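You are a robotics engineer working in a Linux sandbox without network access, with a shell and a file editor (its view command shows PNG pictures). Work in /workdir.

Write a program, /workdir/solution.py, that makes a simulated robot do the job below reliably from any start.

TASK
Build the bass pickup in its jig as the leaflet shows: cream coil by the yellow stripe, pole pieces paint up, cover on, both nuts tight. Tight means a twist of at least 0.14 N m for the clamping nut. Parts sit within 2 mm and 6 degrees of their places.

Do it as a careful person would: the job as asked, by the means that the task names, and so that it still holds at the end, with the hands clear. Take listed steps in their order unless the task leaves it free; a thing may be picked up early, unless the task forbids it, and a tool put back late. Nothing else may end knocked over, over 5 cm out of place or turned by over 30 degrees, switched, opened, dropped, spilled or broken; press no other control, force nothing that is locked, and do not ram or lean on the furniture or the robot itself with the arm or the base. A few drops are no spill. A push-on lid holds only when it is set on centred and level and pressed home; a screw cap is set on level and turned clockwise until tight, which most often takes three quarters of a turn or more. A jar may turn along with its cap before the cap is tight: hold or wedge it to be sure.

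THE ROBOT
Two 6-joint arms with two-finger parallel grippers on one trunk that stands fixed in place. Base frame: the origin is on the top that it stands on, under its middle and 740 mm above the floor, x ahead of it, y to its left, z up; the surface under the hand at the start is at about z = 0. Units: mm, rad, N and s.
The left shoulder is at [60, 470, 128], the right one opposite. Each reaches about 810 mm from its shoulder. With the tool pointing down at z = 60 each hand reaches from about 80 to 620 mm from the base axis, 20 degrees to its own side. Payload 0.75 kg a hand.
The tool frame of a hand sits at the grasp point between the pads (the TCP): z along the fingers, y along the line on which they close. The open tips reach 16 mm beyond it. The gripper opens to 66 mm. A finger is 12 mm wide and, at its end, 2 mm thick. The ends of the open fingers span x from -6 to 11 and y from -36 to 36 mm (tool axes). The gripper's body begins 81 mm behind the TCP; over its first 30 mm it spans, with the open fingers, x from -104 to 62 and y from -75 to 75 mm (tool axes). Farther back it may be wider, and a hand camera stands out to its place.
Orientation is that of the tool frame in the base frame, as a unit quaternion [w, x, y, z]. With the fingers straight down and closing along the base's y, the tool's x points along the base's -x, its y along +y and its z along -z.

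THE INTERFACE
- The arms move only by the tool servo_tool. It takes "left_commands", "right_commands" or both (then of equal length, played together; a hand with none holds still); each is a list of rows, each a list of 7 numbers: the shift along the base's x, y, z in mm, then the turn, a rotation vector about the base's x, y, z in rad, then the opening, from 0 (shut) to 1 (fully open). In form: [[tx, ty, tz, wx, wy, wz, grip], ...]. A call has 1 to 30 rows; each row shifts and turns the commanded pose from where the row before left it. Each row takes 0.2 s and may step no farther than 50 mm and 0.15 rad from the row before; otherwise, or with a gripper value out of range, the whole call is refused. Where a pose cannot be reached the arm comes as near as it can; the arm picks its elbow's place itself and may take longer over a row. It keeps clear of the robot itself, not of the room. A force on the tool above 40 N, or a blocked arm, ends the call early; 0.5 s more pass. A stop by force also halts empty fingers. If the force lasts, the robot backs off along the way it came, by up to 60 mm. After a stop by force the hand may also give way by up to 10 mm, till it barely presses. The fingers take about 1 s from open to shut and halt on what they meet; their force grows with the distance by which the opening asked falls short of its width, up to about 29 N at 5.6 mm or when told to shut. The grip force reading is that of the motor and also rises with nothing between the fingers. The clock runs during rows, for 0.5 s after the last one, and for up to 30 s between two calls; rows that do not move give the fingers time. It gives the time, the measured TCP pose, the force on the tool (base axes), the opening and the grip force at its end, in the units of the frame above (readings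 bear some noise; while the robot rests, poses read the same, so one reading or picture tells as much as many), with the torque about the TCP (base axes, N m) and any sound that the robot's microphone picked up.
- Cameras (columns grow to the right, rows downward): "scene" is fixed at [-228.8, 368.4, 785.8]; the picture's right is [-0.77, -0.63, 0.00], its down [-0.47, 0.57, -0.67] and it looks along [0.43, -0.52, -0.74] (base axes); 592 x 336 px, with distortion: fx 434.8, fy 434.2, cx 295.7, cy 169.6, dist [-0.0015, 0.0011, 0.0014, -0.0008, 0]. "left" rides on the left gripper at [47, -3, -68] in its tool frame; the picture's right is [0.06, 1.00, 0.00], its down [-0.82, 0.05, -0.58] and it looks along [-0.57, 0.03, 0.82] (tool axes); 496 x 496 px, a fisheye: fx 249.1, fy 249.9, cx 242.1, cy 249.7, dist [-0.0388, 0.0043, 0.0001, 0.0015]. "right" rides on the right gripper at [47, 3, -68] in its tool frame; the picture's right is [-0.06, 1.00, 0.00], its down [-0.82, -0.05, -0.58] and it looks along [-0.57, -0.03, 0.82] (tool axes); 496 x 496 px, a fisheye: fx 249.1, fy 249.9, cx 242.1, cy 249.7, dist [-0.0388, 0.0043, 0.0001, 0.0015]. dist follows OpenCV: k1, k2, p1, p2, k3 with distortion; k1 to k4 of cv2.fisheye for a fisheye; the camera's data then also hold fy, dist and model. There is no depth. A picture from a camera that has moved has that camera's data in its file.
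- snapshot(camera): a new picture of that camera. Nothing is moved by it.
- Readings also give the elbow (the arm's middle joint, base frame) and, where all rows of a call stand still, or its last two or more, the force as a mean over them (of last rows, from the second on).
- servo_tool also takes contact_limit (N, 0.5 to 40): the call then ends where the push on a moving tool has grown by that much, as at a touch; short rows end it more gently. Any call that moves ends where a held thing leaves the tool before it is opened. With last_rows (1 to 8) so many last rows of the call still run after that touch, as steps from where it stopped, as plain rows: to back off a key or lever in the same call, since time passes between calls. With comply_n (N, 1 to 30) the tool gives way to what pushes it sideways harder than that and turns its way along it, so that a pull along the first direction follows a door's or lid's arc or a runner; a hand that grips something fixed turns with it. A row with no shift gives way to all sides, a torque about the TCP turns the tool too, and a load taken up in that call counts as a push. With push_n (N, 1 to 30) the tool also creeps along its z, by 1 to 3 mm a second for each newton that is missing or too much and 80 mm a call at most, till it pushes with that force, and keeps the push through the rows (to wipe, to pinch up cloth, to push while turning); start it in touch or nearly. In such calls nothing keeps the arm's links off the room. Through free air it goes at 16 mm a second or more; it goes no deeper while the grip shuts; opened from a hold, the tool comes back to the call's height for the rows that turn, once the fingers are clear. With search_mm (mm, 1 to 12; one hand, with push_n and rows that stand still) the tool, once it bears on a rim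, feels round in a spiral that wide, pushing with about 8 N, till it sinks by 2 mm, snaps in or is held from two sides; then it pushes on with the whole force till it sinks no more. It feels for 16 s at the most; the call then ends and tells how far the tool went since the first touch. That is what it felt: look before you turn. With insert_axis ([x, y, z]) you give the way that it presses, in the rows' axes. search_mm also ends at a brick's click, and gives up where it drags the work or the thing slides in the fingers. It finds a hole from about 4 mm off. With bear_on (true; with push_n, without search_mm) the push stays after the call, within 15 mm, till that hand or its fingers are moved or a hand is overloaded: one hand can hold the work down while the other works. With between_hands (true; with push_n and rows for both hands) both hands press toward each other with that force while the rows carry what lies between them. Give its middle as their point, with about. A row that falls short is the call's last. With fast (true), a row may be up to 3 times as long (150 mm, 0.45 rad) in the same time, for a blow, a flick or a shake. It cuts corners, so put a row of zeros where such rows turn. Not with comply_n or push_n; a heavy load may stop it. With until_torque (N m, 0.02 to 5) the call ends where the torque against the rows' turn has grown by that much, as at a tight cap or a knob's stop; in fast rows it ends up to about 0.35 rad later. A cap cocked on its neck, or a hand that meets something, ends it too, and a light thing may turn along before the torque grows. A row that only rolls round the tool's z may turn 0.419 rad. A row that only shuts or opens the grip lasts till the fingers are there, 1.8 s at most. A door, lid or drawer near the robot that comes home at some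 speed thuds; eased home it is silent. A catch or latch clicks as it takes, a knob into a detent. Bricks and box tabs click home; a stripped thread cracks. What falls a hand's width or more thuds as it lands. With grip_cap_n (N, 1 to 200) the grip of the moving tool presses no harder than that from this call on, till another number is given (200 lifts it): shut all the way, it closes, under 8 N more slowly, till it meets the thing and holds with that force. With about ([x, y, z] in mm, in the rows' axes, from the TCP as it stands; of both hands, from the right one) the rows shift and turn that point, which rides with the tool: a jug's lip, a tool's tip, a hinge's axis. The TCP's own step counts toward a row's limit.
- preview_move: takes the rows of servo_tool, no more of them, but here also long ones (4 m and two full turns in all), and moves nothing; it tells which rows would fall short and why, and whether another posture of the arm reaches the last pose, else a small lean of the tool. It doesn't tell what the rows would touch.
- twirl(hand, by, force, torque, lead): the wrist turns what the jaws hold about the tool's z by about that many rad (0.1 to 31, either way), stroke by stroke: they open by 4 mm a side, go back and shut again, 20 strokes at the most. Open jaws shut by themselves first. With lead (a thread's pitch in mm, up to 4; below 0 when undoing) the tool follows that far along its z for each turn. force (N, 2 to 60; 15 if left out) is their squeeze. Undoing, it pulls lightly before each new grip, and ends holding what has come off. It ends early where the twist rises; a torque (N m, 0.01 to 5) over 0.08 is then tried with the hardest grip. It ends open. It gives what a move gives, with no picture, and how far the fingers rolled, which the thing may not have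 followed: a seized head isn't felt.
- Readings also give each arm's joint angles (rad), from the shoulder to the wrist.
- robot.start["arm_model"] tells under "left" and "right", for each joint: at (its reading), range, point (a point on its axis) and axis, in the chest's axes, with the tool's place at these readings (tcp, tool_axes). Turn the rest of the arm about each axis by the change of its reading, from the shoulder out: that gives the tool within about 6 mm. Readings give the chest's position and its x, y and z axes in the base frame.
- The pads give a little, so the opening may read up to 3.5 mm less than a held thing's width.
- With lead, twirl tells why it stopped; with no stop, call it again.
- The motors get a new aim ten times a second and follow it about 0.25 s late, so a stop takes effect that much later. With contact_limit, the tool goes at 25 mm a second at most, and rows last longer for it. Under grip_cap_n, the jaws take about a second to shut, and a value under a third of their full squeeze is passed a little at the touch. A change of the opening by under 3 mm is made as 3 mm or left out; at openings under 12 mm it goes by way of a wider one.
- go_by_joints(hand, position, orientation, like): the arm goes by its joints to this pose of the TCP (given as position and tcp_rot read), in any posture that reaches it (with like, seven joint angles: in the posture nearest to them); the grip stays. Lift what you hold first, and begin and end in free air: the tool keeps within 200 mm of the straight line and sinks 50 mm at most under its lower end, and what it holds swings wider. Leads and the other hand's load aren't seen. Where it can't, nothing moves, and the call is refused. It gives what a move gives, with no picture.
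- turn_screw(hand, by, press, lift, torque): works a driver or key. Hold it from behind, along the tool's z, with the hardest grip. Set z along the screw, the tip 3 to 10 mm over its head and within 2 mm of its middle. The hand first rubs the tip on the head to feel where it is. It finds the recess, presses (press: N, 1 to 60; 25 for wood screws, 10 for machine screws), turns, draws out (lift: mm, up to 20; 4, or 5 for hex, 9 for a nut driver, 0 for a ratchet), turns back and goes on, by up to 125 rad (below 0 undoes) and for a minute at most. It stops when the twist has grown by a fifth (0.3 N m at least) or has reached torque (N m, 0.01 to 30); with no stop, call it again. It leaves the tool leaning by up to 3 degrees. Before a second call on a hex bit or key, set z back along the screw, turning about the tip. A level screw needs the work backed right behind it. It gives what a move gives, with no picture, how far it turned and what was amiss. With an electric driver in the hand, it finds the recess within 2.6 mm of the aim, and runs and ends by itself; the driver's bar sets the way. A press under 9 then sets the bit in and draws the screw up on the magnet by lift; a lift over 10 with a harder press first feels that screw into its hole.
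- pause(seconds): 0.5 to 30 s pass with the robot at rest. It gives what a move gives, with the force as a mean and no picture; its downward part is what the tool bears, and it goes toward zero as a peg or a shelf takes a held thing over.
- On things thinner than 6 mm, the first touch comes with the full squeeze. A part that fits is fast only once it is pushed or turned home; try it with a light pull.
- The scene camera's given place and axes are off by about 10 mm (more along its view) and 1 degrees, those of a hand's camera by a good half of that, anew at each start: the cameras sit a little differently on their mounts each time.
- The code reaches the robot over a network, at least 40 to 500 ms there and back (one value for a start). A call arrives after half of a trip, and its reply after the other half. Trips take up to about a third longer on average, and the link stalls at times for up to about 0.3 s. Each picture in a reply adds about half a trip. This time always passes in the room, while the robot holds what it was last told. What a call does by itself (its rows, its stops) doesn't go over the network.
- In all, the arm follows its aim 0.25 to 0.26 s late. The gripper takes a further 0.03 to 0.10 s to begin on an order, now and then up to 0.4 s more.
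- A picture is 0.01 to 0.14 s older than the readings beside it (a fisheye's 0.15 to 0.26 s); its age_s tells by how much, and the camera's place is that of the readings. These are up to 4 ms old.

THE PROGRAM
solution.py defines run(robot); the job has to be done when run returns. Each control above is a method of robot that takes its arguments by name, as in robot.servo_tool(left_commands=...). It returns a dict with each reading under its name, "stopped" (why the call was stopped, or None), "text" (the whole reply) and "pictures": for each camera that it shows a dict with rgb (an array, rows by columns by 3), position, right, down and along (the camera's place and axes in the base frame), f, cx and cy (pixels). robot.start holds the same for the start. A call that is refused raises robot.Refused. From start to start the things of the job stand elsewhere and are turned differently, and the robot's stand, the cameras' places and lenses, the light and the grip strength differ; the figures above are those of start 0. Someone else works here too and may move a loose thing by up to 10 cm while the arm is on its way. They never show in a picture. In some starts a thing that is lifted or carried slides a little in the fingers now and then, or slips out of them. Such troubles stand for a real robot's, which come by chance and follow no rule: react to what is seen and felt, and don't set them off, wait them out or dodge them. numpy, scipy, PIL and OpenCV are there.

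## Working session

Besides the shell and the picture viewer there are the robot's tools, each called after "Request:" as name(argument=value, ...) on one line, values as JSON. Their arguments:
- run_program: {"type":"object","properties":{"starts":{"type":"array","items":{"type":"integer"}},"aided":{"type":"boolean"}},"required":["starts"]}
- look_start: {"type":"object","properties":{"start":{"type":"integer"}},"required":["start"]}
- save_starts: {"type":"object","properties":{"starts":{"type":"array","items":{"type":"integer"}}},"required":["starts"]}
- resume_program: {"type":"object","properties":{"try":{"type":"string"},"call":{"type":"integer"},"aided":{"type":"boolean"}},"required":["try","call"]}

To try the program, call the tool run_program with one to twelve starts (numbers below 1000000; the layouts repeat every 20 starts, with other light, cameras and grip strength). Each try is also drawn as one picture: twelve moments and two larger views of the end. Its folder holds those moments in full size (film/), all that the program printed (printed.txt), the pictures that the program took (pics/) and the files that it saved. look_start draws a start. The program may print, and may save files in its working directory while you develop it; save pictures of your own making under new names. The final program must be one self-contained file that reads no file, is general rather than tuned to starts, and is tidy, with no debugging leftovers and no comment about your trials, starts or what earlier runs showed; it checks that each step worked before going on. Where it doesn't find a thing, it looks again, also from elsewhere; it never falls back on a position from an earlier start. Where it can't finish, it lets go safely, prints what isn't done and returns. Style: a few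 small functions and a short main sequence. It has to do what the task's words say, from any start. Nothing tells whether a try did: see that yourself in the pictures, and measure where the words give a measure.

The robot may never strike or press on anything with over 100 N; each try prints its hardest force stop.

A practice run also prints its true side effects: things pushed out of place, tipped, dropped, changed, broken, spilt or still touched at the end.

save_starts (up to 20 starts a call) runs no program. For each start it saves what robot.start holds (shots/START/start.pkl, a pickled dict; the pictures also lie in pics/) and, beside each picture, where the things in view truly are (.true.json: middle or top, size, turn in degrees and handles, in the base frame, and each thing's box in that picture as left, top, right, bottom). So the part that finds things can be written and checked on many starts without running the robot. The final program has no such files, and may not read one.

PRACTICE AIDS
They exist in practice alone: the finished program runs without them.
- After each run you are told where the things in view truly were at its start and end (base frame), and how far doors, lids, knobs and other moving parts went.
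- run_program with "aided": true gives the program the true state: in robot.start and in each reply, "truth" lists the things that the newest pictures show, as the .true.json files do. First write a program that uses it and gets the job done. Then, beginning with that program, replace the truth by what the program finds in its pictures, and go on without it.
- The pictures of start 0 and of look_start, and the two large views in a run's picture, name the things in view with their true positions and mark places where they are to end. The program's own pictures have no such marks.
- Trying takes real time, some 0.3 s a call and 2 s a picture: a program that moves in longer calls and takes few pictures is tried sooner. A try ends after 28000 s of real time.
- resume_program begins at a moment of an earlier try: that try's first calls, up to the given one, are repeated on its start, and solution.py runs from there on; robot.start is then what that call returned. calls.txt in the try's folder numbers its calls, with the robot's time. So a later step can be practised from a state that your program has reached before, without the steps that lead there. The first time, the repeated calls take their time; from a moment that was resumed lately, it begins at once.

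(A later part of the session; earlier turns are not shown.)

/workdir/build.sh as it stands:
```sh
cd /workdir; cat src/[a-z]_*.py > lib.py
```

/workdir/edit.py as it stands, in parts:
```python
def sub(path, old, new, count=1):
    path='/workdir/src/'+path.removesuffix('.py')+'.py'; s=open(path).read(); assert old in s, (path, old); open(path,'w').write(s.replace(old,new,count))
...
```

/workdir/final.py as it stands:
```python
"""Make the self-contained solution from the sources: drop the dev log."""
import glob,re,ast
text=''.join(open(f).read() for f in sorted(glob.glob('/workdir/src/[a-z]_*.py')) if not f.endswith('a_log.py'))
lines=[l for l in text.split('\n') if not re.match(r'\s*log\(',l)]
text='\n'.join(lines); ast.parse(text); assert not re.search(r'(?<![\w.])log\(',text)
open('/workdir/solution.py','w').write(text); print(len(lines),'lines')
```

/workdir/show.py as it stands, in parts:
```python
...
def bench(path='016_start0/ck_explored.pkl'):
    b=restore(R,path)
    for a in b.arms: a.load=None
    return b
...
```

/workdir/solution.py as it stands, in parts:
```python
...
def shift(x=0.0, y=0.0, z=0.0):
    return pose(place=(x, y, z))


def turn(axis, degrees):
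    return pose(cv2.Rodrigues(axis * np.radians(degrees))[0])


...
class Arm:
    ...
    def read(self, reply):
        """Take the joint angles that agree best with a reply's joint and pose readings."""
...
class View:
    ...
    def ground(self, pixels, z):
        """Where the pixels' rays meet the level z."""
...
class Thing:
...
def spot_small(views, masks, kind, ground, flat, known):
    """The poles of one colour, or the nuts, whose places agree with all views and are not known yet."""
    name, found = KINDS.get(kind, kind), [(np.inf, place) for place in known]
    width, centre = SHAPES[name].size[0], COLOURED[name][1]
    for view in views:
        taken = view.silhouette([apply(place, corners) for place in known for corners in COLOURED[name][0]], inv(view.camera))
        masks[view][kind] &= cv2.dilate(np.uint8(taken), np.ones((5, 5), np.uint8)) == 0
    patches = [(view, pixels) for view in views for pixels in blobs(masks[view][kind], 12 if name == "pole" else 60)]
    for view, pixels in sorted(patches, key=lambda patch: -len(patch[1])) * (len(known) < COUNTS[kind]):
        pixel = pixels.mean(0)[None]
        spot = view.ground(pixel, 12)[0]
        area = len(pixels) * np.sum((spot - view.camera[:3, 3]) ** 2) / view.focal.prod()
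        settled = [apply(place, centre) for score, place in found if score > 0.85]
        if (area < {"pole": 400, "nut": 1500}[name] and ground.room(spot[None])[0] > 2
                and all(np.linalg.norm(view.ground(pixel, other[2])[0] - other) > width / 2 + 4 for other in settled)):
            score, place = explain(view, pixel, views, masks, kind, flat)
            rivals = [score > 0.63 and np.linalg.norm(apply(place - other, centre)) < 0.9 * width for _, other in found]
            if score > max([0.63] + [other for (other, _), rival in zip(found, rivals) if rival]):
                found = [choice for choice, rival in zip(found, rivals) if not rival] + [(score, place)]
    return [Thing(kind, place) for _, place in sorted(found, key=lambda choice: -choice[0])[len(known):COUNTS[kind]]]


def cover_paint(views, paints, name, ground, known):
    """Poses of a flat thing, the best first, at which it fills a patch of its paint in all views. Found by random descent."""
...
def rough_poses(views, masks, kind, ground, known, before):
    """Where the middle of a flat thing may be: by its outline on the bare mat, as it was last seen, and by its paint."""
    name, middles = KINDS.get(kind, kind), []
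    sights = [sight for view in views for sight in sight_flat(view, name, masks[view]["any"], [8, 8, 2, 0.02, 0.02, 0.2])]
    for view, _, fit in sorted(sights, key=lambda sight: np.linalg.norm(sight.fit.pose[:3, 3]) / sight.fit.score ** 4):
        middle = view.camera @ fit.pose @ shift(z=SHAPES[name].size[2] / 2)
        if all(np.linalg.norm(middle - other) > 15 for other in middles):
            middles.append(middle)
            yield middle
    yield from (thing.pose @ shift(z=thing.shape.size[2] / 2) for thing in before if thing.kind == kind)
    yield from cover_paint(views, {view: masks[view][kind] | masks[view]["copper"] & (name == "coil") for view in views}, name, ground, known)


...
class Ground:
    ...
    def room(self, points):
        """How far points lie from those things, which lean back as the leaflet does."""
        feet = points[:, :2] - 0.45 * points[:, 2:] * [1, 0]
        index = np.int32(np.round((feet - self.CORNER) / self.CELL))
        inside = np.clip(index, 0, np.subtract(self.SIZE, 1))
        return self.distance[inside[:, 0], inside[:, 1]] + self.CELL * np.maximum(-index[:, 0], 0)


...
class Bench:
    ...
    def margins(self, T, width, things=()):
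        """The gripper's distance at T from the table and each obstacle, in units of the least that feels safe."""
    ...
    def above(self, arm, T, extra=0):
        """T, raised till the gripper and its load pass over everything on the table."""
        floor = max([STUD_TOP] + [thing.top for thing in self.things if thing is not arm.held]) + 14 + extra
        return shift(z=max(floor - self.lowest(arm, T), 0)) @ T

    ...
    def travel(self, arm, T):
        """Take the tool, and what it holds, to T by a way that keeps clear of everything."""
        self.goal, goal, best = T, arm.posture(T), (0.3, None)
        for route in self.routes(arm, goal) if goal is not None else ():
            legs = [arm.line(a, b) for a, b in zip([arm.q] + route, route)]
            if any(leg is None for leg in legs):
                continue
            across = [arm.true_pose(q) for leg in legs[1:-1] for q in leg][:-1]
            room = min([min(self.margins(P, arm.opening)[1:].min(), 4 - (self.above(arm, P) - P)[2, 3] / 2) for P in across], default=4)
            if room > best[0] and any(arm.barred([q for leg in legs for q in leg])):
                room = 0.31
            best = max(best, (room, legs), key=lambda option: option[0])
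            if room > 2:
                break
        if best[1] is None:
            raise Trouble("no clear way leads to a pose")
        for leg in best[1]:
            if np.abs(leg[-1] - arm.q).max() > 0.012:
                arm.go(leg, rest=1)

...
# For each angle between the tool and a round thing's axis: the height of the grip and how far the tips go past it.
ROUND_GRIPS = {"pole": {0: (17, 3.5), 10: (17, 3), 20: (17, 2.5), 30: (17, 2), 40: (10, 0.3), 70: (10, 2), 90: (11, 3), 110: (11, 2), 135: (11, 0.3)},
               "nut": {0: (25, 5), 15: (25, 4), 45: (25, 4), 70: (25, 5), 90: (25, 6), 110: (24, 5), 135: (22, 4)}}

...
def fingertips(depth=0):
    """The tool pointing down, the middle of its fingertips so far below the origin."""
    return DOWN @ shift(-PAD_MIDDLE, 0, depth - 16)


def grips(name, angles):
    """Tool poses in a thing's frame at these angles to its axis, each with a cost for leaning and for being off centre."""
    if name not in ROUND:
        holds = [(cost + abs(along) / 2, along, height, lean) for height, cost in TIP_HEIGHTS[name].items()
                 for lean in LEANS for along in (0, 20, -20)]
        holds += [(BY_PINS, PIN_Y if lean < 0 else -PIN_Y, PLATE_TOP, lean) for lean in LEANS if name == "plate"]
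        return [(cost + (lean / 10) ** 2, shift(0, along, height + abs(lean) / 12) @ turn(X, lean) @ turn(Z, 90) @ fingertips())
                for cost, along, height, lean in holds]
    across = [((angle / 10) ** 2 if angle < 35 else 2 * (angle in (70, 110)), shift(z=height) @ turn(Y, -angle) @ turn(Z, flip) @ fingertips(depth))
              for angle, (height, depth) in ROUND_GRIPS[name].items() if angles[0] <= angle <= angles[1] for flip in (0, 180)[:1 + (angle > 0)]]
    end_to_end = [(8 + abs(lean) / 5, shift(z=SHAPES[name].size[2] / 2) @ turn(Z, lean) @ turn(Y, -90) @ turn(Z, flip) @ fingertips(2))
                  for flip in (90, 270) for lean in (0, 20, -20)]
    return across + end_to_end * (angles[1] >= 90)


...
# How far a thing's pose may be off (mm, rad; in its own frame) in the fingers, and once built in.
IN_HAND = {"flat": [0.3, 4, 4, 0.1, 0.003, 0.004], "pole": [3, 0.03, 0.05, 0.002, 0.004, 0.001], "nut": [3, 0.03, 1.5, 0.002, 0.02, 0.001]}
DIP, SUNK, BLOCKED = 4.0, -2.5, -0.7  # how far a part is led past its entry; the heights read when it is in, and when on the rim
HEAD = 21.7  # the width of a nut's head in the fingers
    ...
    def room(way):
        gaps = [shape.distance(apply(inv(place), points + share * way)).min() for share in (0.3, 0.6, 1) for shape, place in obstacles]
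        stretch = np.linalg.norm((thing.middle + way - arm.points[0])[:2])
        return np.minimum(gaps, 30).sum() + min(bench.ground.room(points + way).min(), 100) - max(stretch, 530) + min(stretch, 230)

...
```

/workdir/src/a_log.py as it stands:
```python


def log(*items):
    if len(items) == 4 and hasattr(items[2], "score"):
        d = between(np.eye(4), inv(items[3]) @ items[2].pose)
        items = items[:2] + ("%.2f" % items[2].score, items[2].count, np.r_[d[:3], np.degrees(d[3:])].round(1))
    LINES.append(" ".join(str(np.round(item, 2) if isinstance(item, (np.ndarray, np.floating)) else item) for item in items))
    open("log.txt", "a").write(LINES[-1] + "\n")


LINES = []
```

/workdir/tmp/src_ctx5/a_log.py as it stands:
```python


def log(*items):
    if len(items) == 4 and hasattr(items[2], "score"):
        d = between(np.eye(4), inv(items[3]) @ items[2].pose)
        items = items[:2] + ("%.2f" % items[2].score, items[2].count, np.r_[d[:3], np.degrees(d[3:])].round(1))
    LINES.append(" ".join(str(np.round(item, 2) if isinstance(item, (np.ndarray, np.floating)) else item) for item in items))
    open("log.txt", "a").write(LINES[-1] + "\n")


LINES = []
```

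```bash
cd /workdir && sed -n 1421,1870p solution.py
```

```text
def let_go(bench, arm):
    """Open the fingers a little and rise clear."""
    if arm.held is not None:
        arm.held.pose = arm.tool @ arm.load
    arm.held = None
    arm.set_jaws(min(max(arm.width + 1 + LET_GO, 16), FULL_OPENING))
    if abs(arm.tool[2, 1]) > 0.3:
        arm.move(arm.tool @ shift(z=-20))
    bench.rise(arm)


def lower(arm, T, floor):
    """Sink toward T in short steps, till the tool is at most floor above it or is held up. Gives its height over T."""
    aim = height = (arm.tool - T)[2, 3]
    while aim > floor and height - aim < 3.5:
        aim = max(aim - 5.5, floor)
        arm.move(shift(z=aim) @ T, rest=3)
        height = (arm.tool - T)[2, 3]
    return height


def put_down(bench, arm, target):
    """Set the held thing on the table."""
    bench.travel(arm, bench.above(arm, target @ inv(arm.load)))
    arm.send([], rest=2)
    measure_load(bench.look(arm))
    arm.settle(shift(z=5) @ target @ inv(arm.load), within=1, tries=3)
    lower(arm, target @ inv(arm.load), -4)
    arm.send([arm.q + arm.leads(arm.q).mean(0)])
    thing = arm.held
    let_go(bench, arm)
    thing.pose = shift(*(thing.pose - target)[:2, 3]) @ target


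def unload(bench, arm):
    """Rise clear, and set down what the hand still holds the way it lay before."""
    if not holding(arm):
        bench.things = [thing for thing in bench.things if thing is not arm.held]
        arm.held = None
        return let_go(bench, arm)
    thing, corners = arm.held, apply(arm.source, arm.held.shape.corners)
    rest = shift(*-corners.mean(0)[:2], -corners[:, 2].min()) @ arm.source
    places = [T for spot in free_spots(bench, thing, arm.tool[:3, 3])[:10] for T in spun(thing, spot @ rest, range(0, 360, 45))]
    place = easiest(bench, arm, thing, places, inv(arm.taken))[1]
    put_down(bench, arm, arm.source if place is None or thing.name == "plate" else place)


def ways_out(bench, arm, thing):
    """Short shifts that bring a thing farther into the open and into the arm's reach, the best first."""
    def room(way):
        gaps = [shape.distance(apply(inv(place), points + share * way)).min() for share in (0.3, 0.6, 1) for shape, place in obstacles]
        stretch = np.linalg.norm((thing.middle + way - arm.points[0])[:2])
        return np.minimum(gaps, 30).sum() + min(bench.ground.room(points + way).min(), 100) - max(stretch, 530) + min(stretch, 230)

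    points = apply(thing.pose, np.vstack([thing.shape.points, thing.shape.corners]))
    obstacles = bench.bodies + [(other.shape, other.pose) for other in bench.things if other is not thing]
    rolls = thing.name in ROUND and abs(thing.pose[2, 2]) < 0.7
    ways = np.outer(BOTH, unit(np.cross(Z, thing.pose[:3, 2]))) if rolls else circle(16)
    best, *rest = sorted(40 * ways, key=room, reverse=True)
    return [best] + [way for way in rest[:5] if room(way) > room(np.zeros(3))]


def strokes(bench, thing, ways):
    """Poses of the shut fingers, each with a shift from there that draws a thing along: from behind it, or else by its top."""
    def touches(tips, way):
        poses = [shift(*tips) @ turn(Z, angle) @ turn(Y, lean) @ fingertips() for lean in (0, 20, -20, 40) for angle in range(0, 360, 45)]
        rooms = [min(bench.margins(P, 0, others)[1:].min() for P in (T, shift(*way) @ T)) for T in poses]
        return [(poses[index], way) for index in np.argsort(-np.minimum(rooms, 3), kind="stable") if rooms[index] > 0.4]

    others = [other for other in bench.things if other is not thing]
    for way, gap in itertools.product(ways, (11, 4.5)):
        behind = thing.middle + unit(way) * (((apply(thing.pose, thing.shape.corners) - thing.middle) @ unit(way)).min() - gap)
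        yield from (stroke for stroke in touches([*behind[:2], level(others, behind) + DIP + thing.shape.size.min() / 4], way)
                    if bench.margins(shift(z=-DIP) @ stroke[0], 0, [thing])[-1] > 0.5)
    if thing.upright:
        top = apply(thing.pose, thing.shape.size * Z)
        yield from touches(top, ways[0] + Z * np.clip(level(others, top + ways[0]) + thing.shape.size[2] - top[2], -10, 0))


def drag(bench, thing):
    """Draw a thing that the fingers can't get round into the open."""
    arm = bench.nearest(thing.middle)
    for T, way in strokes(bench, thing, ways_out(bench, arm, thing)):
        if all(bench.open_to(arm, arm.posture(P)) for P in (T, shift(*way) @ T)):
            break
    else:
        raise Trouble(f"the {thing.name} lies where the hand can't get at it")
    bench.use(arm)
    arm.opening, middle = FULL_OPENING / 2, thing.middle
    bench.travel(arm, bench.above(arm, T))
    arm.send([], rest=2)
    track(bench, arm, thing)
    T = shift(*(thing.middle - middle)[:2]) @ T
    arm.set_jaws(0)
    arm.settle(shift(z=5) @ T, within=1, tries=3)
    for share in np.linspace(0, 1.5, 6):
        if (arm.tool - T)[:3, 3] @ way < 0.9 * way @ way:
            arm.move(shift(*share * way - DIP * Z) @ T)
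    bench.rise(arm)


def line_up(arm, T):
    """Hover so that the shoulder's arc, the arm's steadiest move, leads down through T."""
    hover = arm.true_pose(arm.swung(arm.nearby(T), T[2, 3] + 3.5))
    for count in range(8):
        miss = (arm.true_pose(arm.swung(arm.q, T[2, 3])) - T)[:2, 3]
        if np.linalg.norm(miss) < 0.25 + 0.05 * count and abs((arm.tool - hover)[2, 3]) < 2:
            break
        arm.settle(hover, within=0, tries=1)


def dip(arm, T, stirs):
    """Swing down a little past T, where a part meets its opening, and stir it there till it sinks. Gives its height over T."""
    leads = arm.leads(arm.q)
    command = arm.swung(arm.q, T[2, 3] - DIP) + np.where(SHOULDER, leads[1], leads.mean(0))
    arm.send([command], rest=3)
    sideways = np.linalg.pinv(arm.chain(arm.q)[1][:2] * WRIST)
    for radius in 1.5 + 0.7 * np.arange(stirs):
        if (arm.tool - T)[2, 3] < SUNK:
            break
        arm.send([command + sideways @ (radius * way[:2]) for way in circle(9)], rest=2)
    return (arm.tool - T)[2, 3]


def wind(arm, angle, height=None, **options):
    """Roll the wrist alone, clockwise, the shoulder bearing down toward a height if one is given. Gives why it stopped, or None."""
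    leads = arm.leads(arm.q)
    command = arm.q + leads.mean(0) if height is None else arm.swung(arm.q, height) + np.where(SHOULDER, leads[1], leads.mean(0))
    return arm.send([command + arm.clockwise * part for part in np.linspace(0, angle, int(abs(angle) / 0.135) + 2)[1:]], **options)


def roll_span(bench, arm):
    """The least and the greatest roll that the wrist reaches from here with the gripper clear of the surroundings."""
    ends = []
    for way in BOTH:
        q, step = arm.q, 0.2 * way * arm.clockwise
        while way * (q @ arm.clockwise) < 2.6 and bench.margins(arm.true_pose(q + step), arm.opening)[1:].min() > 1:
            q = q + step
        ends.append(q @ arm.clockwise)
    return ends


def twist(arm):
    return arm.reply[arm.hand + "_ft_torque"][2]


def grip_head(arm, axis, roll, offset=0):
    """Open the fingers, roll the wrist to this angle and grip the nut's head afresh, its axis at offset along the tool's x."""
    def upright():
        return shift(*axis) @ turn(Z, heading(-arm.tool[:3, 0])) @ DOWN @ shift(-offset)

    for offset in offset + np.array([0, 1.5, 3]):
        arm.set_jaws(HEAD + 10)
        arm.settle(upright(), within=3, tries=2)
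        wind(arm, roll - arm.roll)
        arm.settle(upright(), within=0.8, tries=3)
        arm.set_jaws(0)
        if abs(arm.width - HEAD) < 2.5:
            return
    raise Trouble("the nut is not on its stud")


def nip_up(arm):
    """Turn on in small steps past a whole flat of the head, so that the nut takes all the twist that the pads can give.

    Gives the greatest twist read (N m)."""
    start, leads, twists = arm.tool @ shift(PAD_MIDDLE), arm.leads(arm.q).mean(0), [0]
    for angle in np.linspace(0, np.degrees(NIP), 9)[1:]:
        if arm.send([arm.nearby(start @ turn(Z, angle) @ shift(-PAD_MIDDLE)) + leads]):
            break
        twists.append(twist(arm))
        drift = (arm.tool @ shift(PAD_MIDDLE) - start)[:3, 3]
        if twists[-1] > 2 * SNUG or np.linalg.norm(drift) > 3.5 or arm.tool[2, 3] < TURNING_HEIGHT - 2.5:
            break
    return max(twists)


def run_down(bench, arm, stud, most, raised=0):
    """Turn a nut down its stud, stroke by stroke, by about so many rad. Gives whether it met resistance before that."""
    (first, last), turned, stopped = roll_span(bench, arm), 0, False
    if last - first < NIP:
        raise Trouble("there is no room for turning the nut")
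    while turned < most and not stopped:
        grip_head(arm, [*stud[:2], TURNING_HEIGHT + raised * (turned < 14)], first)
        while arm.roll < last - 0.2 and not stopped:
            stopped = wind(arm, min(last - arm.roll, 1.6), TURNING_HEIGHT, until_torque=0.08) or twist(arm) > SNUG
        turned += arm.roll - first
    return bool(stopped)


def tighten(bench, step):
    """Turn a nut on till it is tight."""
    (arm, stud), peaks = bench.studs[step.seat[1, 3]], [0]
    bench.use(arm)
    arm.opening = HEAD + 10
    poses = [shift(*stud[:2], TURNING_HEIGHT) @ turn(Z, angle) @ DOWN for angle in range(0, 360, 30)]
    T = max(poses, key=lambda T: (arm.posture(T) is not None, bench.margins(T, arm.opening)[1:].min()))
    bench.travel(arm, bench.above(arm, T))
    arm.settle(T, within=1, tries=3)
    last = roll_span(bench, arm)[1]
    while len(peaks) < 12 and (peaks[-1] >= SNUG or run_down(bench, arm, stud, 45)):
        grip_head(arm, [*stud[:2], TURNING_HEIGHT + 0.7], min(arm.roll, last - NIP), PAD_MIDDLE)
        peaks.append(nip_up(arm))
        if sum(peak >= TIGHT for peak in peaks) >= 2 or min(peaks[-5:]) >= SNUG:
            del bench.studs[step.seat[1, 3]]
            return let_go(bench, arm)
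    raise Trouble("the nut does not get tight")


# ------------------------------------------------------------------ building

Step = collections.namedtuple("Step", "kind seat base entry")


def make_steps():
    """The leaflet's steps: the part, its seat in the jig, what carries it, and how high above its seat it first meets that."""
    deck = BLOCK_TOP + PLATE_TOP
    sides = {"cream": -COIL_X, "black": COIL_X}
    return ([Step("plate", shift(z=BLOCK_TOP), ["jig"], STUD_TOP - BLOCK_TOP)]
            + [Step(coil, shift(x, 0, deck), ["plate"], 7) for coil, x in sides.items()]
            + [Step(paint, shift(sides[coil], y, deck), [coil], COIL_TOP) for paint, coil in (("blue", "black"), ("red", "cream"))
               for y in HOLE_YS]
            + [Step("cover", shift(z=deck), ["jig", "cream", "black"], STUD_TOP - deck)]
            + [Step("nut", shift(0, end * STUD_Y, THREAD_TOP), ["jig"], STUD_TOP - THREAD_TOP) for end in BOTH])


def sight_seat(bench, view, step):
    """How the seat, as this view shows it, lies off the place where it is expected: a list of one, or of none."""
    for guide in [thing for thing in bench.things if thing.done and thing.name in ("jig", "plate", "coil")]:
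        fit = refit(bench, view, guide, guide.pose, JIG_PLAY)
        if fit.count >= 20 and fit.score >= 0.6:
            break
    else:
        return []
    drift, offsets = fit.pose @ inv(guide.pose), []
    for thing in bench.things:
        if thing is bench.jig and "jig" in step.base:
            offsets.append(between(thing.pose @ step.seat, drift @ thing.pose @ step.seat))
        elif thing.done and thing.kind in step.base:
            fit = refit(bench, view, thing, drift @ thing.pose, BUILT_IN, (4, 3, 2, 2))
            carried = (fit.pose if fit.score > 0.55 and fit.count > 25 else drift @ thing.pose) @ inv(thing.pose)
            offsets.append(between(bench.jig.pose @ step.seat, carried @ bench.jig.pose @ step.seat))
    return [np.mean(offsets, 0)]


def aim(bench, arm, step, target):
    """Bring the held part right over its seat. Gives the tool pose at which it is seated."""
    wide, offsets = arm.held.shape.size[0] > 40, []
    for sides in ((82, 68, 50), (-82, -68, -50)) if wide else ((0,),):
        poses = [bench.above(arm, target @ shift(side) @ inv(arm.load)) for side in sides]
        for T in [T for T in poses if not wide or arm.posture(T) is not None and bench.margins(T, arm.width).min() > 1][:1]:
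            bench.travel(arm, T)
            arm.send([], rest=2)
            offsets += sight_seat(bench, look_with_load(bench, arm), step)
    seat = displaced(target, np.mean(offsets or [np.zeros(6)], 0))
    bench.travel(arm, bench.above(arm, seat @ inv(arm.load)))
    arm.settle(shift(z=step.entry + 4) @ seat @ inv(arm.load), within=0.6, tries=2)
    view = look_with_load(bench, arm)
    offsets = offsets if wide else sight_seat(bench, view, step) or offsets
    if not offsets:
        raise Trouble("the jig can't be made out")
    return displaced(target, np.mean(offsets, 0)) @ inv(arm.load)


def insert(bench, arm, step, target):
    """Lower the held part into its seat. Gives where its foot has got to.

    Where it is held up on the rim, the height of that touch tells how far it sticks out, which corrects the next aim.
    A pole that binds in its hole is not drawn back, as it would lift the coil; it drops home when it is let go."""
    for stirs in (1, 2, 3, 4):
        T = aim(bench, arm, step, target)
        line_up(arm, shift(z=step.entry) @ T)
        height = dip(arm, shift(z=step.entry) @ T, stirs)
        if height < SUNK:
            T[:2, 3] = arm.tool[:2, 3]
            if lower(arm, T, -2.5) < 3.5 or arm.held.name == "pole":
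                return apply(T @ arm.load, np.zeros(3))
        else:
            arm.taken = arm.load @ shift(z=BLOCKED - height)
        bench.rise(arm)
    raise Trouble(f"the {arm.held.name} would not go into its seat")


def choose(bench, step):
    """The part that serves a step best, and its next move."""
    parts = [thing for thing in bench.things if thing.kind == step.kind and not thing.done]
    for group in ([part for part in parts if bench.jig.covers(part.middle, 0)], [part for part in parts if part.upright], parts):
        plans = [(part, next_move(bench, part, bench.jig.pose @ step.seat)) for part in group]
        part, plan = min(plans, key=lambda option: option[1].cost, default=(None, NO_MOVE))
        if plan.arm is not None:
            break
    if part is None:
        raise Trouble(f"no {step.kind} part is in sight")
    return part, plan


def fetch(bench, step):
    """Get a part for this step into a hand, the right way up. Gives the move that seats it."""
    for _ in range(5):
        part, plan = choose(bench, step)
        if not part.upright or plan.arm is None or bench.jig.covers(part.middle, 0):
            bench.inspect(part.middle, 25)
            part, plan = choose(bench, step)
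        if plan.arm is None:
            drag(bench, part)
            bench.inspect(part.middle, 80)
            continue
        take(bench, part, plan)
        if bench.jig.covers(plan.target[:3, 3], 0):
            return plan
        put_down(bench, plan.arm, plan.target)
    raise Trouble(f"the {step.kind} part could not be brought into a good position")


def sits(bench, arm, part):
    """Whether the hand's camera shows a part at its pose in the jig."""
    view = bench.look(arm)
    jig = refit(bench, view, bench.jig, bench.jig.pose, JIG_PLAY)
    seat = jig.pose @ inv(bench.jig.pose) @ part.pose
    fit = refit(bench, view, part, seat, SEATED[part.name in ROUND], (5, 3, 2, 2))
    off = np.abs(apply(fit.pose, part.shape.corners) - apply(seat, part.shape.corners)).max(0)
    if part.name in ROUND:
        return fit.score > 0.5 and (off < [2.5, 2.5, 6]).all() and (overlap(view, colour_masks(view), part.kind, fit.pose) or 0) > 0.5
    return fit.score > 0.65 and (off < [2, 2, 2.8]).all()


def seat_taken(bench, arm, part):
    """Whether a part sits at its pose in the jig, as seen from above and from several sides."""
    bench.use(arm)
    arm.opening = opening_for(part, turn(Z, 90))
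    poses = [bench.above(arm, shift(*part.middle) @ turn(Z, angle) @ DOWN) for angle in (0, 60, -60, 120, -120)]
    for T in [T for T in poses if bench.safe(arm, T)][:3]:
        bench.travel(arm, T)
        arm.send([], rest=3)
        if sits(bench, arm, part):
            return True
    return False


def check_coil(bench, arm, step):
    """Make sure that a pole's coil has stayed in its seat. If it hasn't, it and its poles count as loose again."""
    coil = next(thing for thing in bench.things if thing.kind in step.base)
    if refit(bench, bench.look(arm), coil, coil.pose, SETTLED).score < 0.45 and not seat_taken(bench, arm, coil):
        bench.things = [thing for thing in bench.things if thing.kind not in (coil.kind, step.kind)]
        raise Trouble("the coil has come out of its seat")


def clear_seat(bench, part):
    """Take loose things of other kinds off a part's seat."""
    for thing in [thing for thing in bench.things if not thing.done and thing.kind != part.kind and part.covers(thing.middle, 5)]:
        plan = best_move(bench, thing, alike(thing, thing.pose), [thing.pose], (0, 135))
        if plan.arm is not None:
            take(bench, thing, plan)
            unload(bench, plan.arm)


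def build(bench, step):
    """Put one part into its seat, unless it has got there in a try before. Nuts are left loose."""
    part = Thing(step.kind, bench.jig.pose @ step.seat)
    arm, foot = bench.nearest(part.middle), part.pose[:3, 3]
    if not (bench.mishaps and seat_taken(bench, arm, part)):
        clear_seat(bench, part)
        plan = fetch(bench, step)
        arm, carried = plan.arm, plan.arm.held
        foot = insert(bench, arm, step, plan.target)
        if part.name == "nut":
            arm.held, carried.pose = None, part.pose
            run_down(bench, arm, foot, LOOSE, raised=2)
            part.pose = shift(z=-3) @ part.pose
        let_go(bench, arm)
        bench.things.remove(carried)
        if not (sits(bench, arm, part) or seat_taken(bench, arm, part)):
            raise Trouble(f"the {part.name} does not sit in its place")
    bench.things = [thing for thing in bench.things if not part.same(thing)] + [part]
    part.done = True
    if part.name == "pole":
        check_coil(bench, arm, step)
    if part.name == "nut":
        bench.studs[step.seat[1, 3]] = arm, foot


# ------------------------------------------------------------- the whole job

SLANTS = (0, 40, -40, 80, -80, 20, -20)  # how the cameras are turned for searching after each mishap in a row (degrees)


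def open_jobs(bench):
    """What is still to do, in the leaflet's order. The nuts are tightened once both are on."""
    def built(step):
        return any(thing.done and Thing(step.kind, bench.jig.pose @ step.seat).same(thing) for thing in bench.things)

    steps = make_steps()
    return ([(build, step) for step in steps if not built(step)]
            + [(tighten, step) for step in steps[:-3:-1] if not built(step) or step.seat[1, 3] in bench.studs])


def title(action, step):
    return f"{'tighten' if action is tighten else 'fit'} a {step.kind} {KINDS.get(step.kind, '')}".strip()


def recover(bench, step):
    """After a mishap: empty the hand and look round the spot; everywhere, if the part is missing or mishaps go on."""
    unload(bench, bench.working)
    bench.inspect(bench.working.tool[:3, 3], 130)
    if len(bench.mishaps) > 3 or sum(thing.kind == step.kind for thing in bench.things) < COUNTS.get(step.kind, 1):
        bench.search(SLANTS[len(bench.mishaps) - 1])


def attempt(bench, action, step):
    """Try one job, and keep count of the mishaps in a row."""
    try:
        if bench.mishaps:
            recover(bench, step)
        action(bench, step)
        bench.mishaps = []
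    except SETBACKS as trouble:
        print(f"Mishap on trying to {title(action, step)}:", trouble)
        bench.mishaps.append(bench.goal)


def assemble(bench):
    """Work through the jobs till all are done or one of them keeps failing."""
    for _ in range(80):
        if open_jobs(bench) and len(bench.mishaps) <= len(SLANTS):
            attempt(bench, *open_jobs(bench)[0])


def withdraw(bench):
    """Let go of whatever is held and take both hands away from the work."""
    for action in (lambda: holding(bench.working) and unload(bench, bench.working), lambda: let_go(bench, bench.working),
                   lambda: bench.park(bench.working)):
        try:
            action()
        except SETBACKS as trouble:
            print("While withdrawing:", trouble)


def run(robot):
    bench = Bench(robot)
    try:
        bench.explore()
        assemble(bench)
    except SETBACKS as trouble:
        print("Could not begin:", trouble)
    withdraw(bench)
    if open_jobs(bench):
        print("Not done:", ", ".join(title(*job) for job in open_jobs(bench)))
```

```bash
cd /workdir && python - <<'E'
import ast,re,collections
src=open('solution.py').read(); t=ast.parse(src)
names=collections.Counter(re.findall(r'[A-Za-z_]\w*',src))
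top=[]
for n in ast.walk(t):
    if isinstance(n,(ast.FunctionDef,ast.ClassDef)): top.append(n.name)
for n in t.body:
    if isinstance(n,ast.Assign):
        for x in ast.walk(n):
            if isinstance(x,ast.Name) and isinstance(x.ctx,ast.Store): top.append(x.id)
    if isinstance(n,(ast.Import,ast.ImportFrom)):
        top+= [a.asname or a.name for a in n.names]
print('unused top',[x for x in top if names[x]<2])
for f in ast.walk(t):
    if isinstance(f,ast.FunctionDef):
        st={x.id for x in ast.walk(f) if isinstance(x,ast.Name) and isinstance(x.ctx,ast.Store)}|{a.arg for a in f.args.args}
        ld={x.id for x in ast.walk(f) if isinstance(x,ast.Name) and isinstance(x.ctx,ast.Load)}
        u=st-ld-{'_','self'}
        if u: print(f.name,u)
attrs=collections.Counter(x.attr for x in ast.walk(t) if isinstance(x,ast.Attribute) and isinstance(x.ctx,ast.Load))
print('attrs never read',{x.attr for x in ast.walk(t) if isinstance(x,ast.Attribute) and isinstance(x.ctx,ast.Store) and not attrs[x.attr]})
print([ (i+1,len(l)) for i,l in enumerate(src.split('\n')) if len(l)>135])
print(re.findall(r'open\(|pickle|truth|imwrite|np\.save|start0|trial',src))
print(max((f.end_lineno-f.lineno+1,f.name) for f in ast.walk(t) if isinstance(f,ast.FunctionDef)))
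E
```

```text
unused top ['run']
attrs never read set()
[(915, 142), (1055, 136), (1193, 150), (1213, 148), (1214, 144), (1316, 139), (1487, 138)]
[]
(41, 'explore')
```

```bash
cd /workdir && cat edit.py | head -20 && python - <<'E'
from edit import sub
import glob
def anysub(old,new):
    fs=[f for f in glob.glob('/workdir/src/*.py') if old in open(f).read()]
    assert len(fs)==1,(old,fs)
    s=open(fs[0]).read(); assert s.count(old)==1
    open(fs[0],'w').write(s.replace(old,new))
anysub('''    yield from cover_paint(views, {view: masks[view][kind] | masks[view]["copper"] & (name == "coil") for view in views}, name, ground, known)''',
'''    paints = {view: masks[view][kind] | masks[view]["copper"] & (name == "coil") for view in views}
    yield from cover_paint(views, paints, name, ground, known)''')
anysub('''            room = min([min(self.margins(P, arm.opening)[1:].min(), 4 - (self.above(arm, P) - P)[2, 3] / 2) for P in across], default=4)''',
'''            room = min([min(self.margins(P, arm.opening)[1:].min(), 4 - (self.above(arm, P) - P)[2, 3] / 2) for P in across],
                       default=4)''')
anysub('''ROUND_GRIPS = {"pole": {0: (17, 3.5), 10: (17, 3), 20: (17, 2.5), 30: (17, 2), 40: (10, 0.3), 70: (10, 2), 90: (11, 3), 110: (11, 2), 135: (11, 0.3)},''',
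'''ROUND_GRIPS = {"pole": {0: (17, 3.5), 10: (17, 3), 20: (17, 2.5), 30: (17, 2),
                        40: (10, 0.3), 70: (10, 2), 90: (11, 3), 110: (11, 2), 135: (11, 0.3)},''')
anysub('''    across = [((angle / 10) ** 2 if angle < 35 else 2 * (angle in (70, 110)), shift(z=height) @ turn(Y, -angle) @ turn(Z, flip) @ fingertips(depth))
              for angle, (height, depth) in ROUND_GRIPS[name].items() if angles[0] <= angle <= angles[1] for flip in (0, 180)[:1 + (angle > 0)]]''',
'''    across = [((angle / 10) ** 2 if angle < 35 else 2 * (angle in (70, 110)),
               shift(z=height) @ turn(Y, -angle) @ turn(Z, flip) @ fingertips(depth))
              for angle, (height, depth) in ROUND_GRIPS[name].items() if angles[0] <= angle <= angles[1]
              for flip in (0, 180)[:1 + (angle > 0)]]''')
anysub('''IN_HAND = {"flat": [0.3, 4, 4, 0.1, 0.003, 0.004], "pole": [3, 0.03, 0.05, 0.002, 0.004, 0.001], "nut": [3, 0.03, 1.5, 0.002, 0.02, 0.001]}''',
'''IN_HAND = {"flat": [0.3, 4, 4, 0.1, 0.003, 0.004], "pole": [3, 0.03, 0.05, 0.002, 0.004, 0.001],
           "nut": [3, 0.03, 1.5, 0.002, 0.02, 0.001]}''')
anysub('''        return np.minimum(gaps, 30).sum() + min(bench.ground.room(points + way).min(), 100) - max(stretch, 530) + min(stretch, 230)''',
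'''        return np.minimum(gaps, 30).sum() + min(bench.ground.room(points + way).min(), 100) - max(stretch, 530) + min(stretch, 230)''')
anysub('''    return [Thing(kind, place) for _, place in sorted(found''','''    return [Thing(kind, place) for _, place in sorted(found''')
E
sh build.sh; python final.py; awk 'length>135{print NR": "length": "$0}' solution.py; cp solution.py final_v1.py
```

```text
def sub(path, old, new, count=1):
    path='/workdir/src/'+path.removesuffix('.py')+'.py'; s=open(path).read(); assert old in s, (path, old); open(path,'w').write(s.replace(old,new,count))
def swap(path, start, end, new):
    path='/workdir/src/'+path.removesuffix('.py')+'.py'; s=open(path).read(); a=s.index(start); b=s.index(end,a+1) if end else len(s); open(path,'w').write(s[:a]+new+s[b:])
1875 lines
1493: 138:         poses = [shift(*tips) @ turn(Z, angle) @ turn(Y, lean) @ fingertips() for lean in (0, 20, -20, 40) for angle in range(0, 360, 45)]
```

```bash
cd /workdir && python - <<'E'
from edit import sub
sub('h_handling','''        poses = [shift(*tips) @ turn(Z, angle) @ turn(Y, lean) @ fingertips() for lean in (0, 20, -20, 40) for angle in range(0, 360, 45)]''','''        poses = [shift(*tips) @ turn(Z, angle) @ turn(Y, lean) @ fingertips()
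                 for lean in (0, 20, -20, 40) for angle in range(0, 360, 45)]''')
E
sh build.sh; python final.py; cp solution.py final_v1.py; python -c "import solution"; md5sum solution.py
```

```text
1876 lines
395f0cce1cb9d916559e8fa2ab72cf51  solution.py
```

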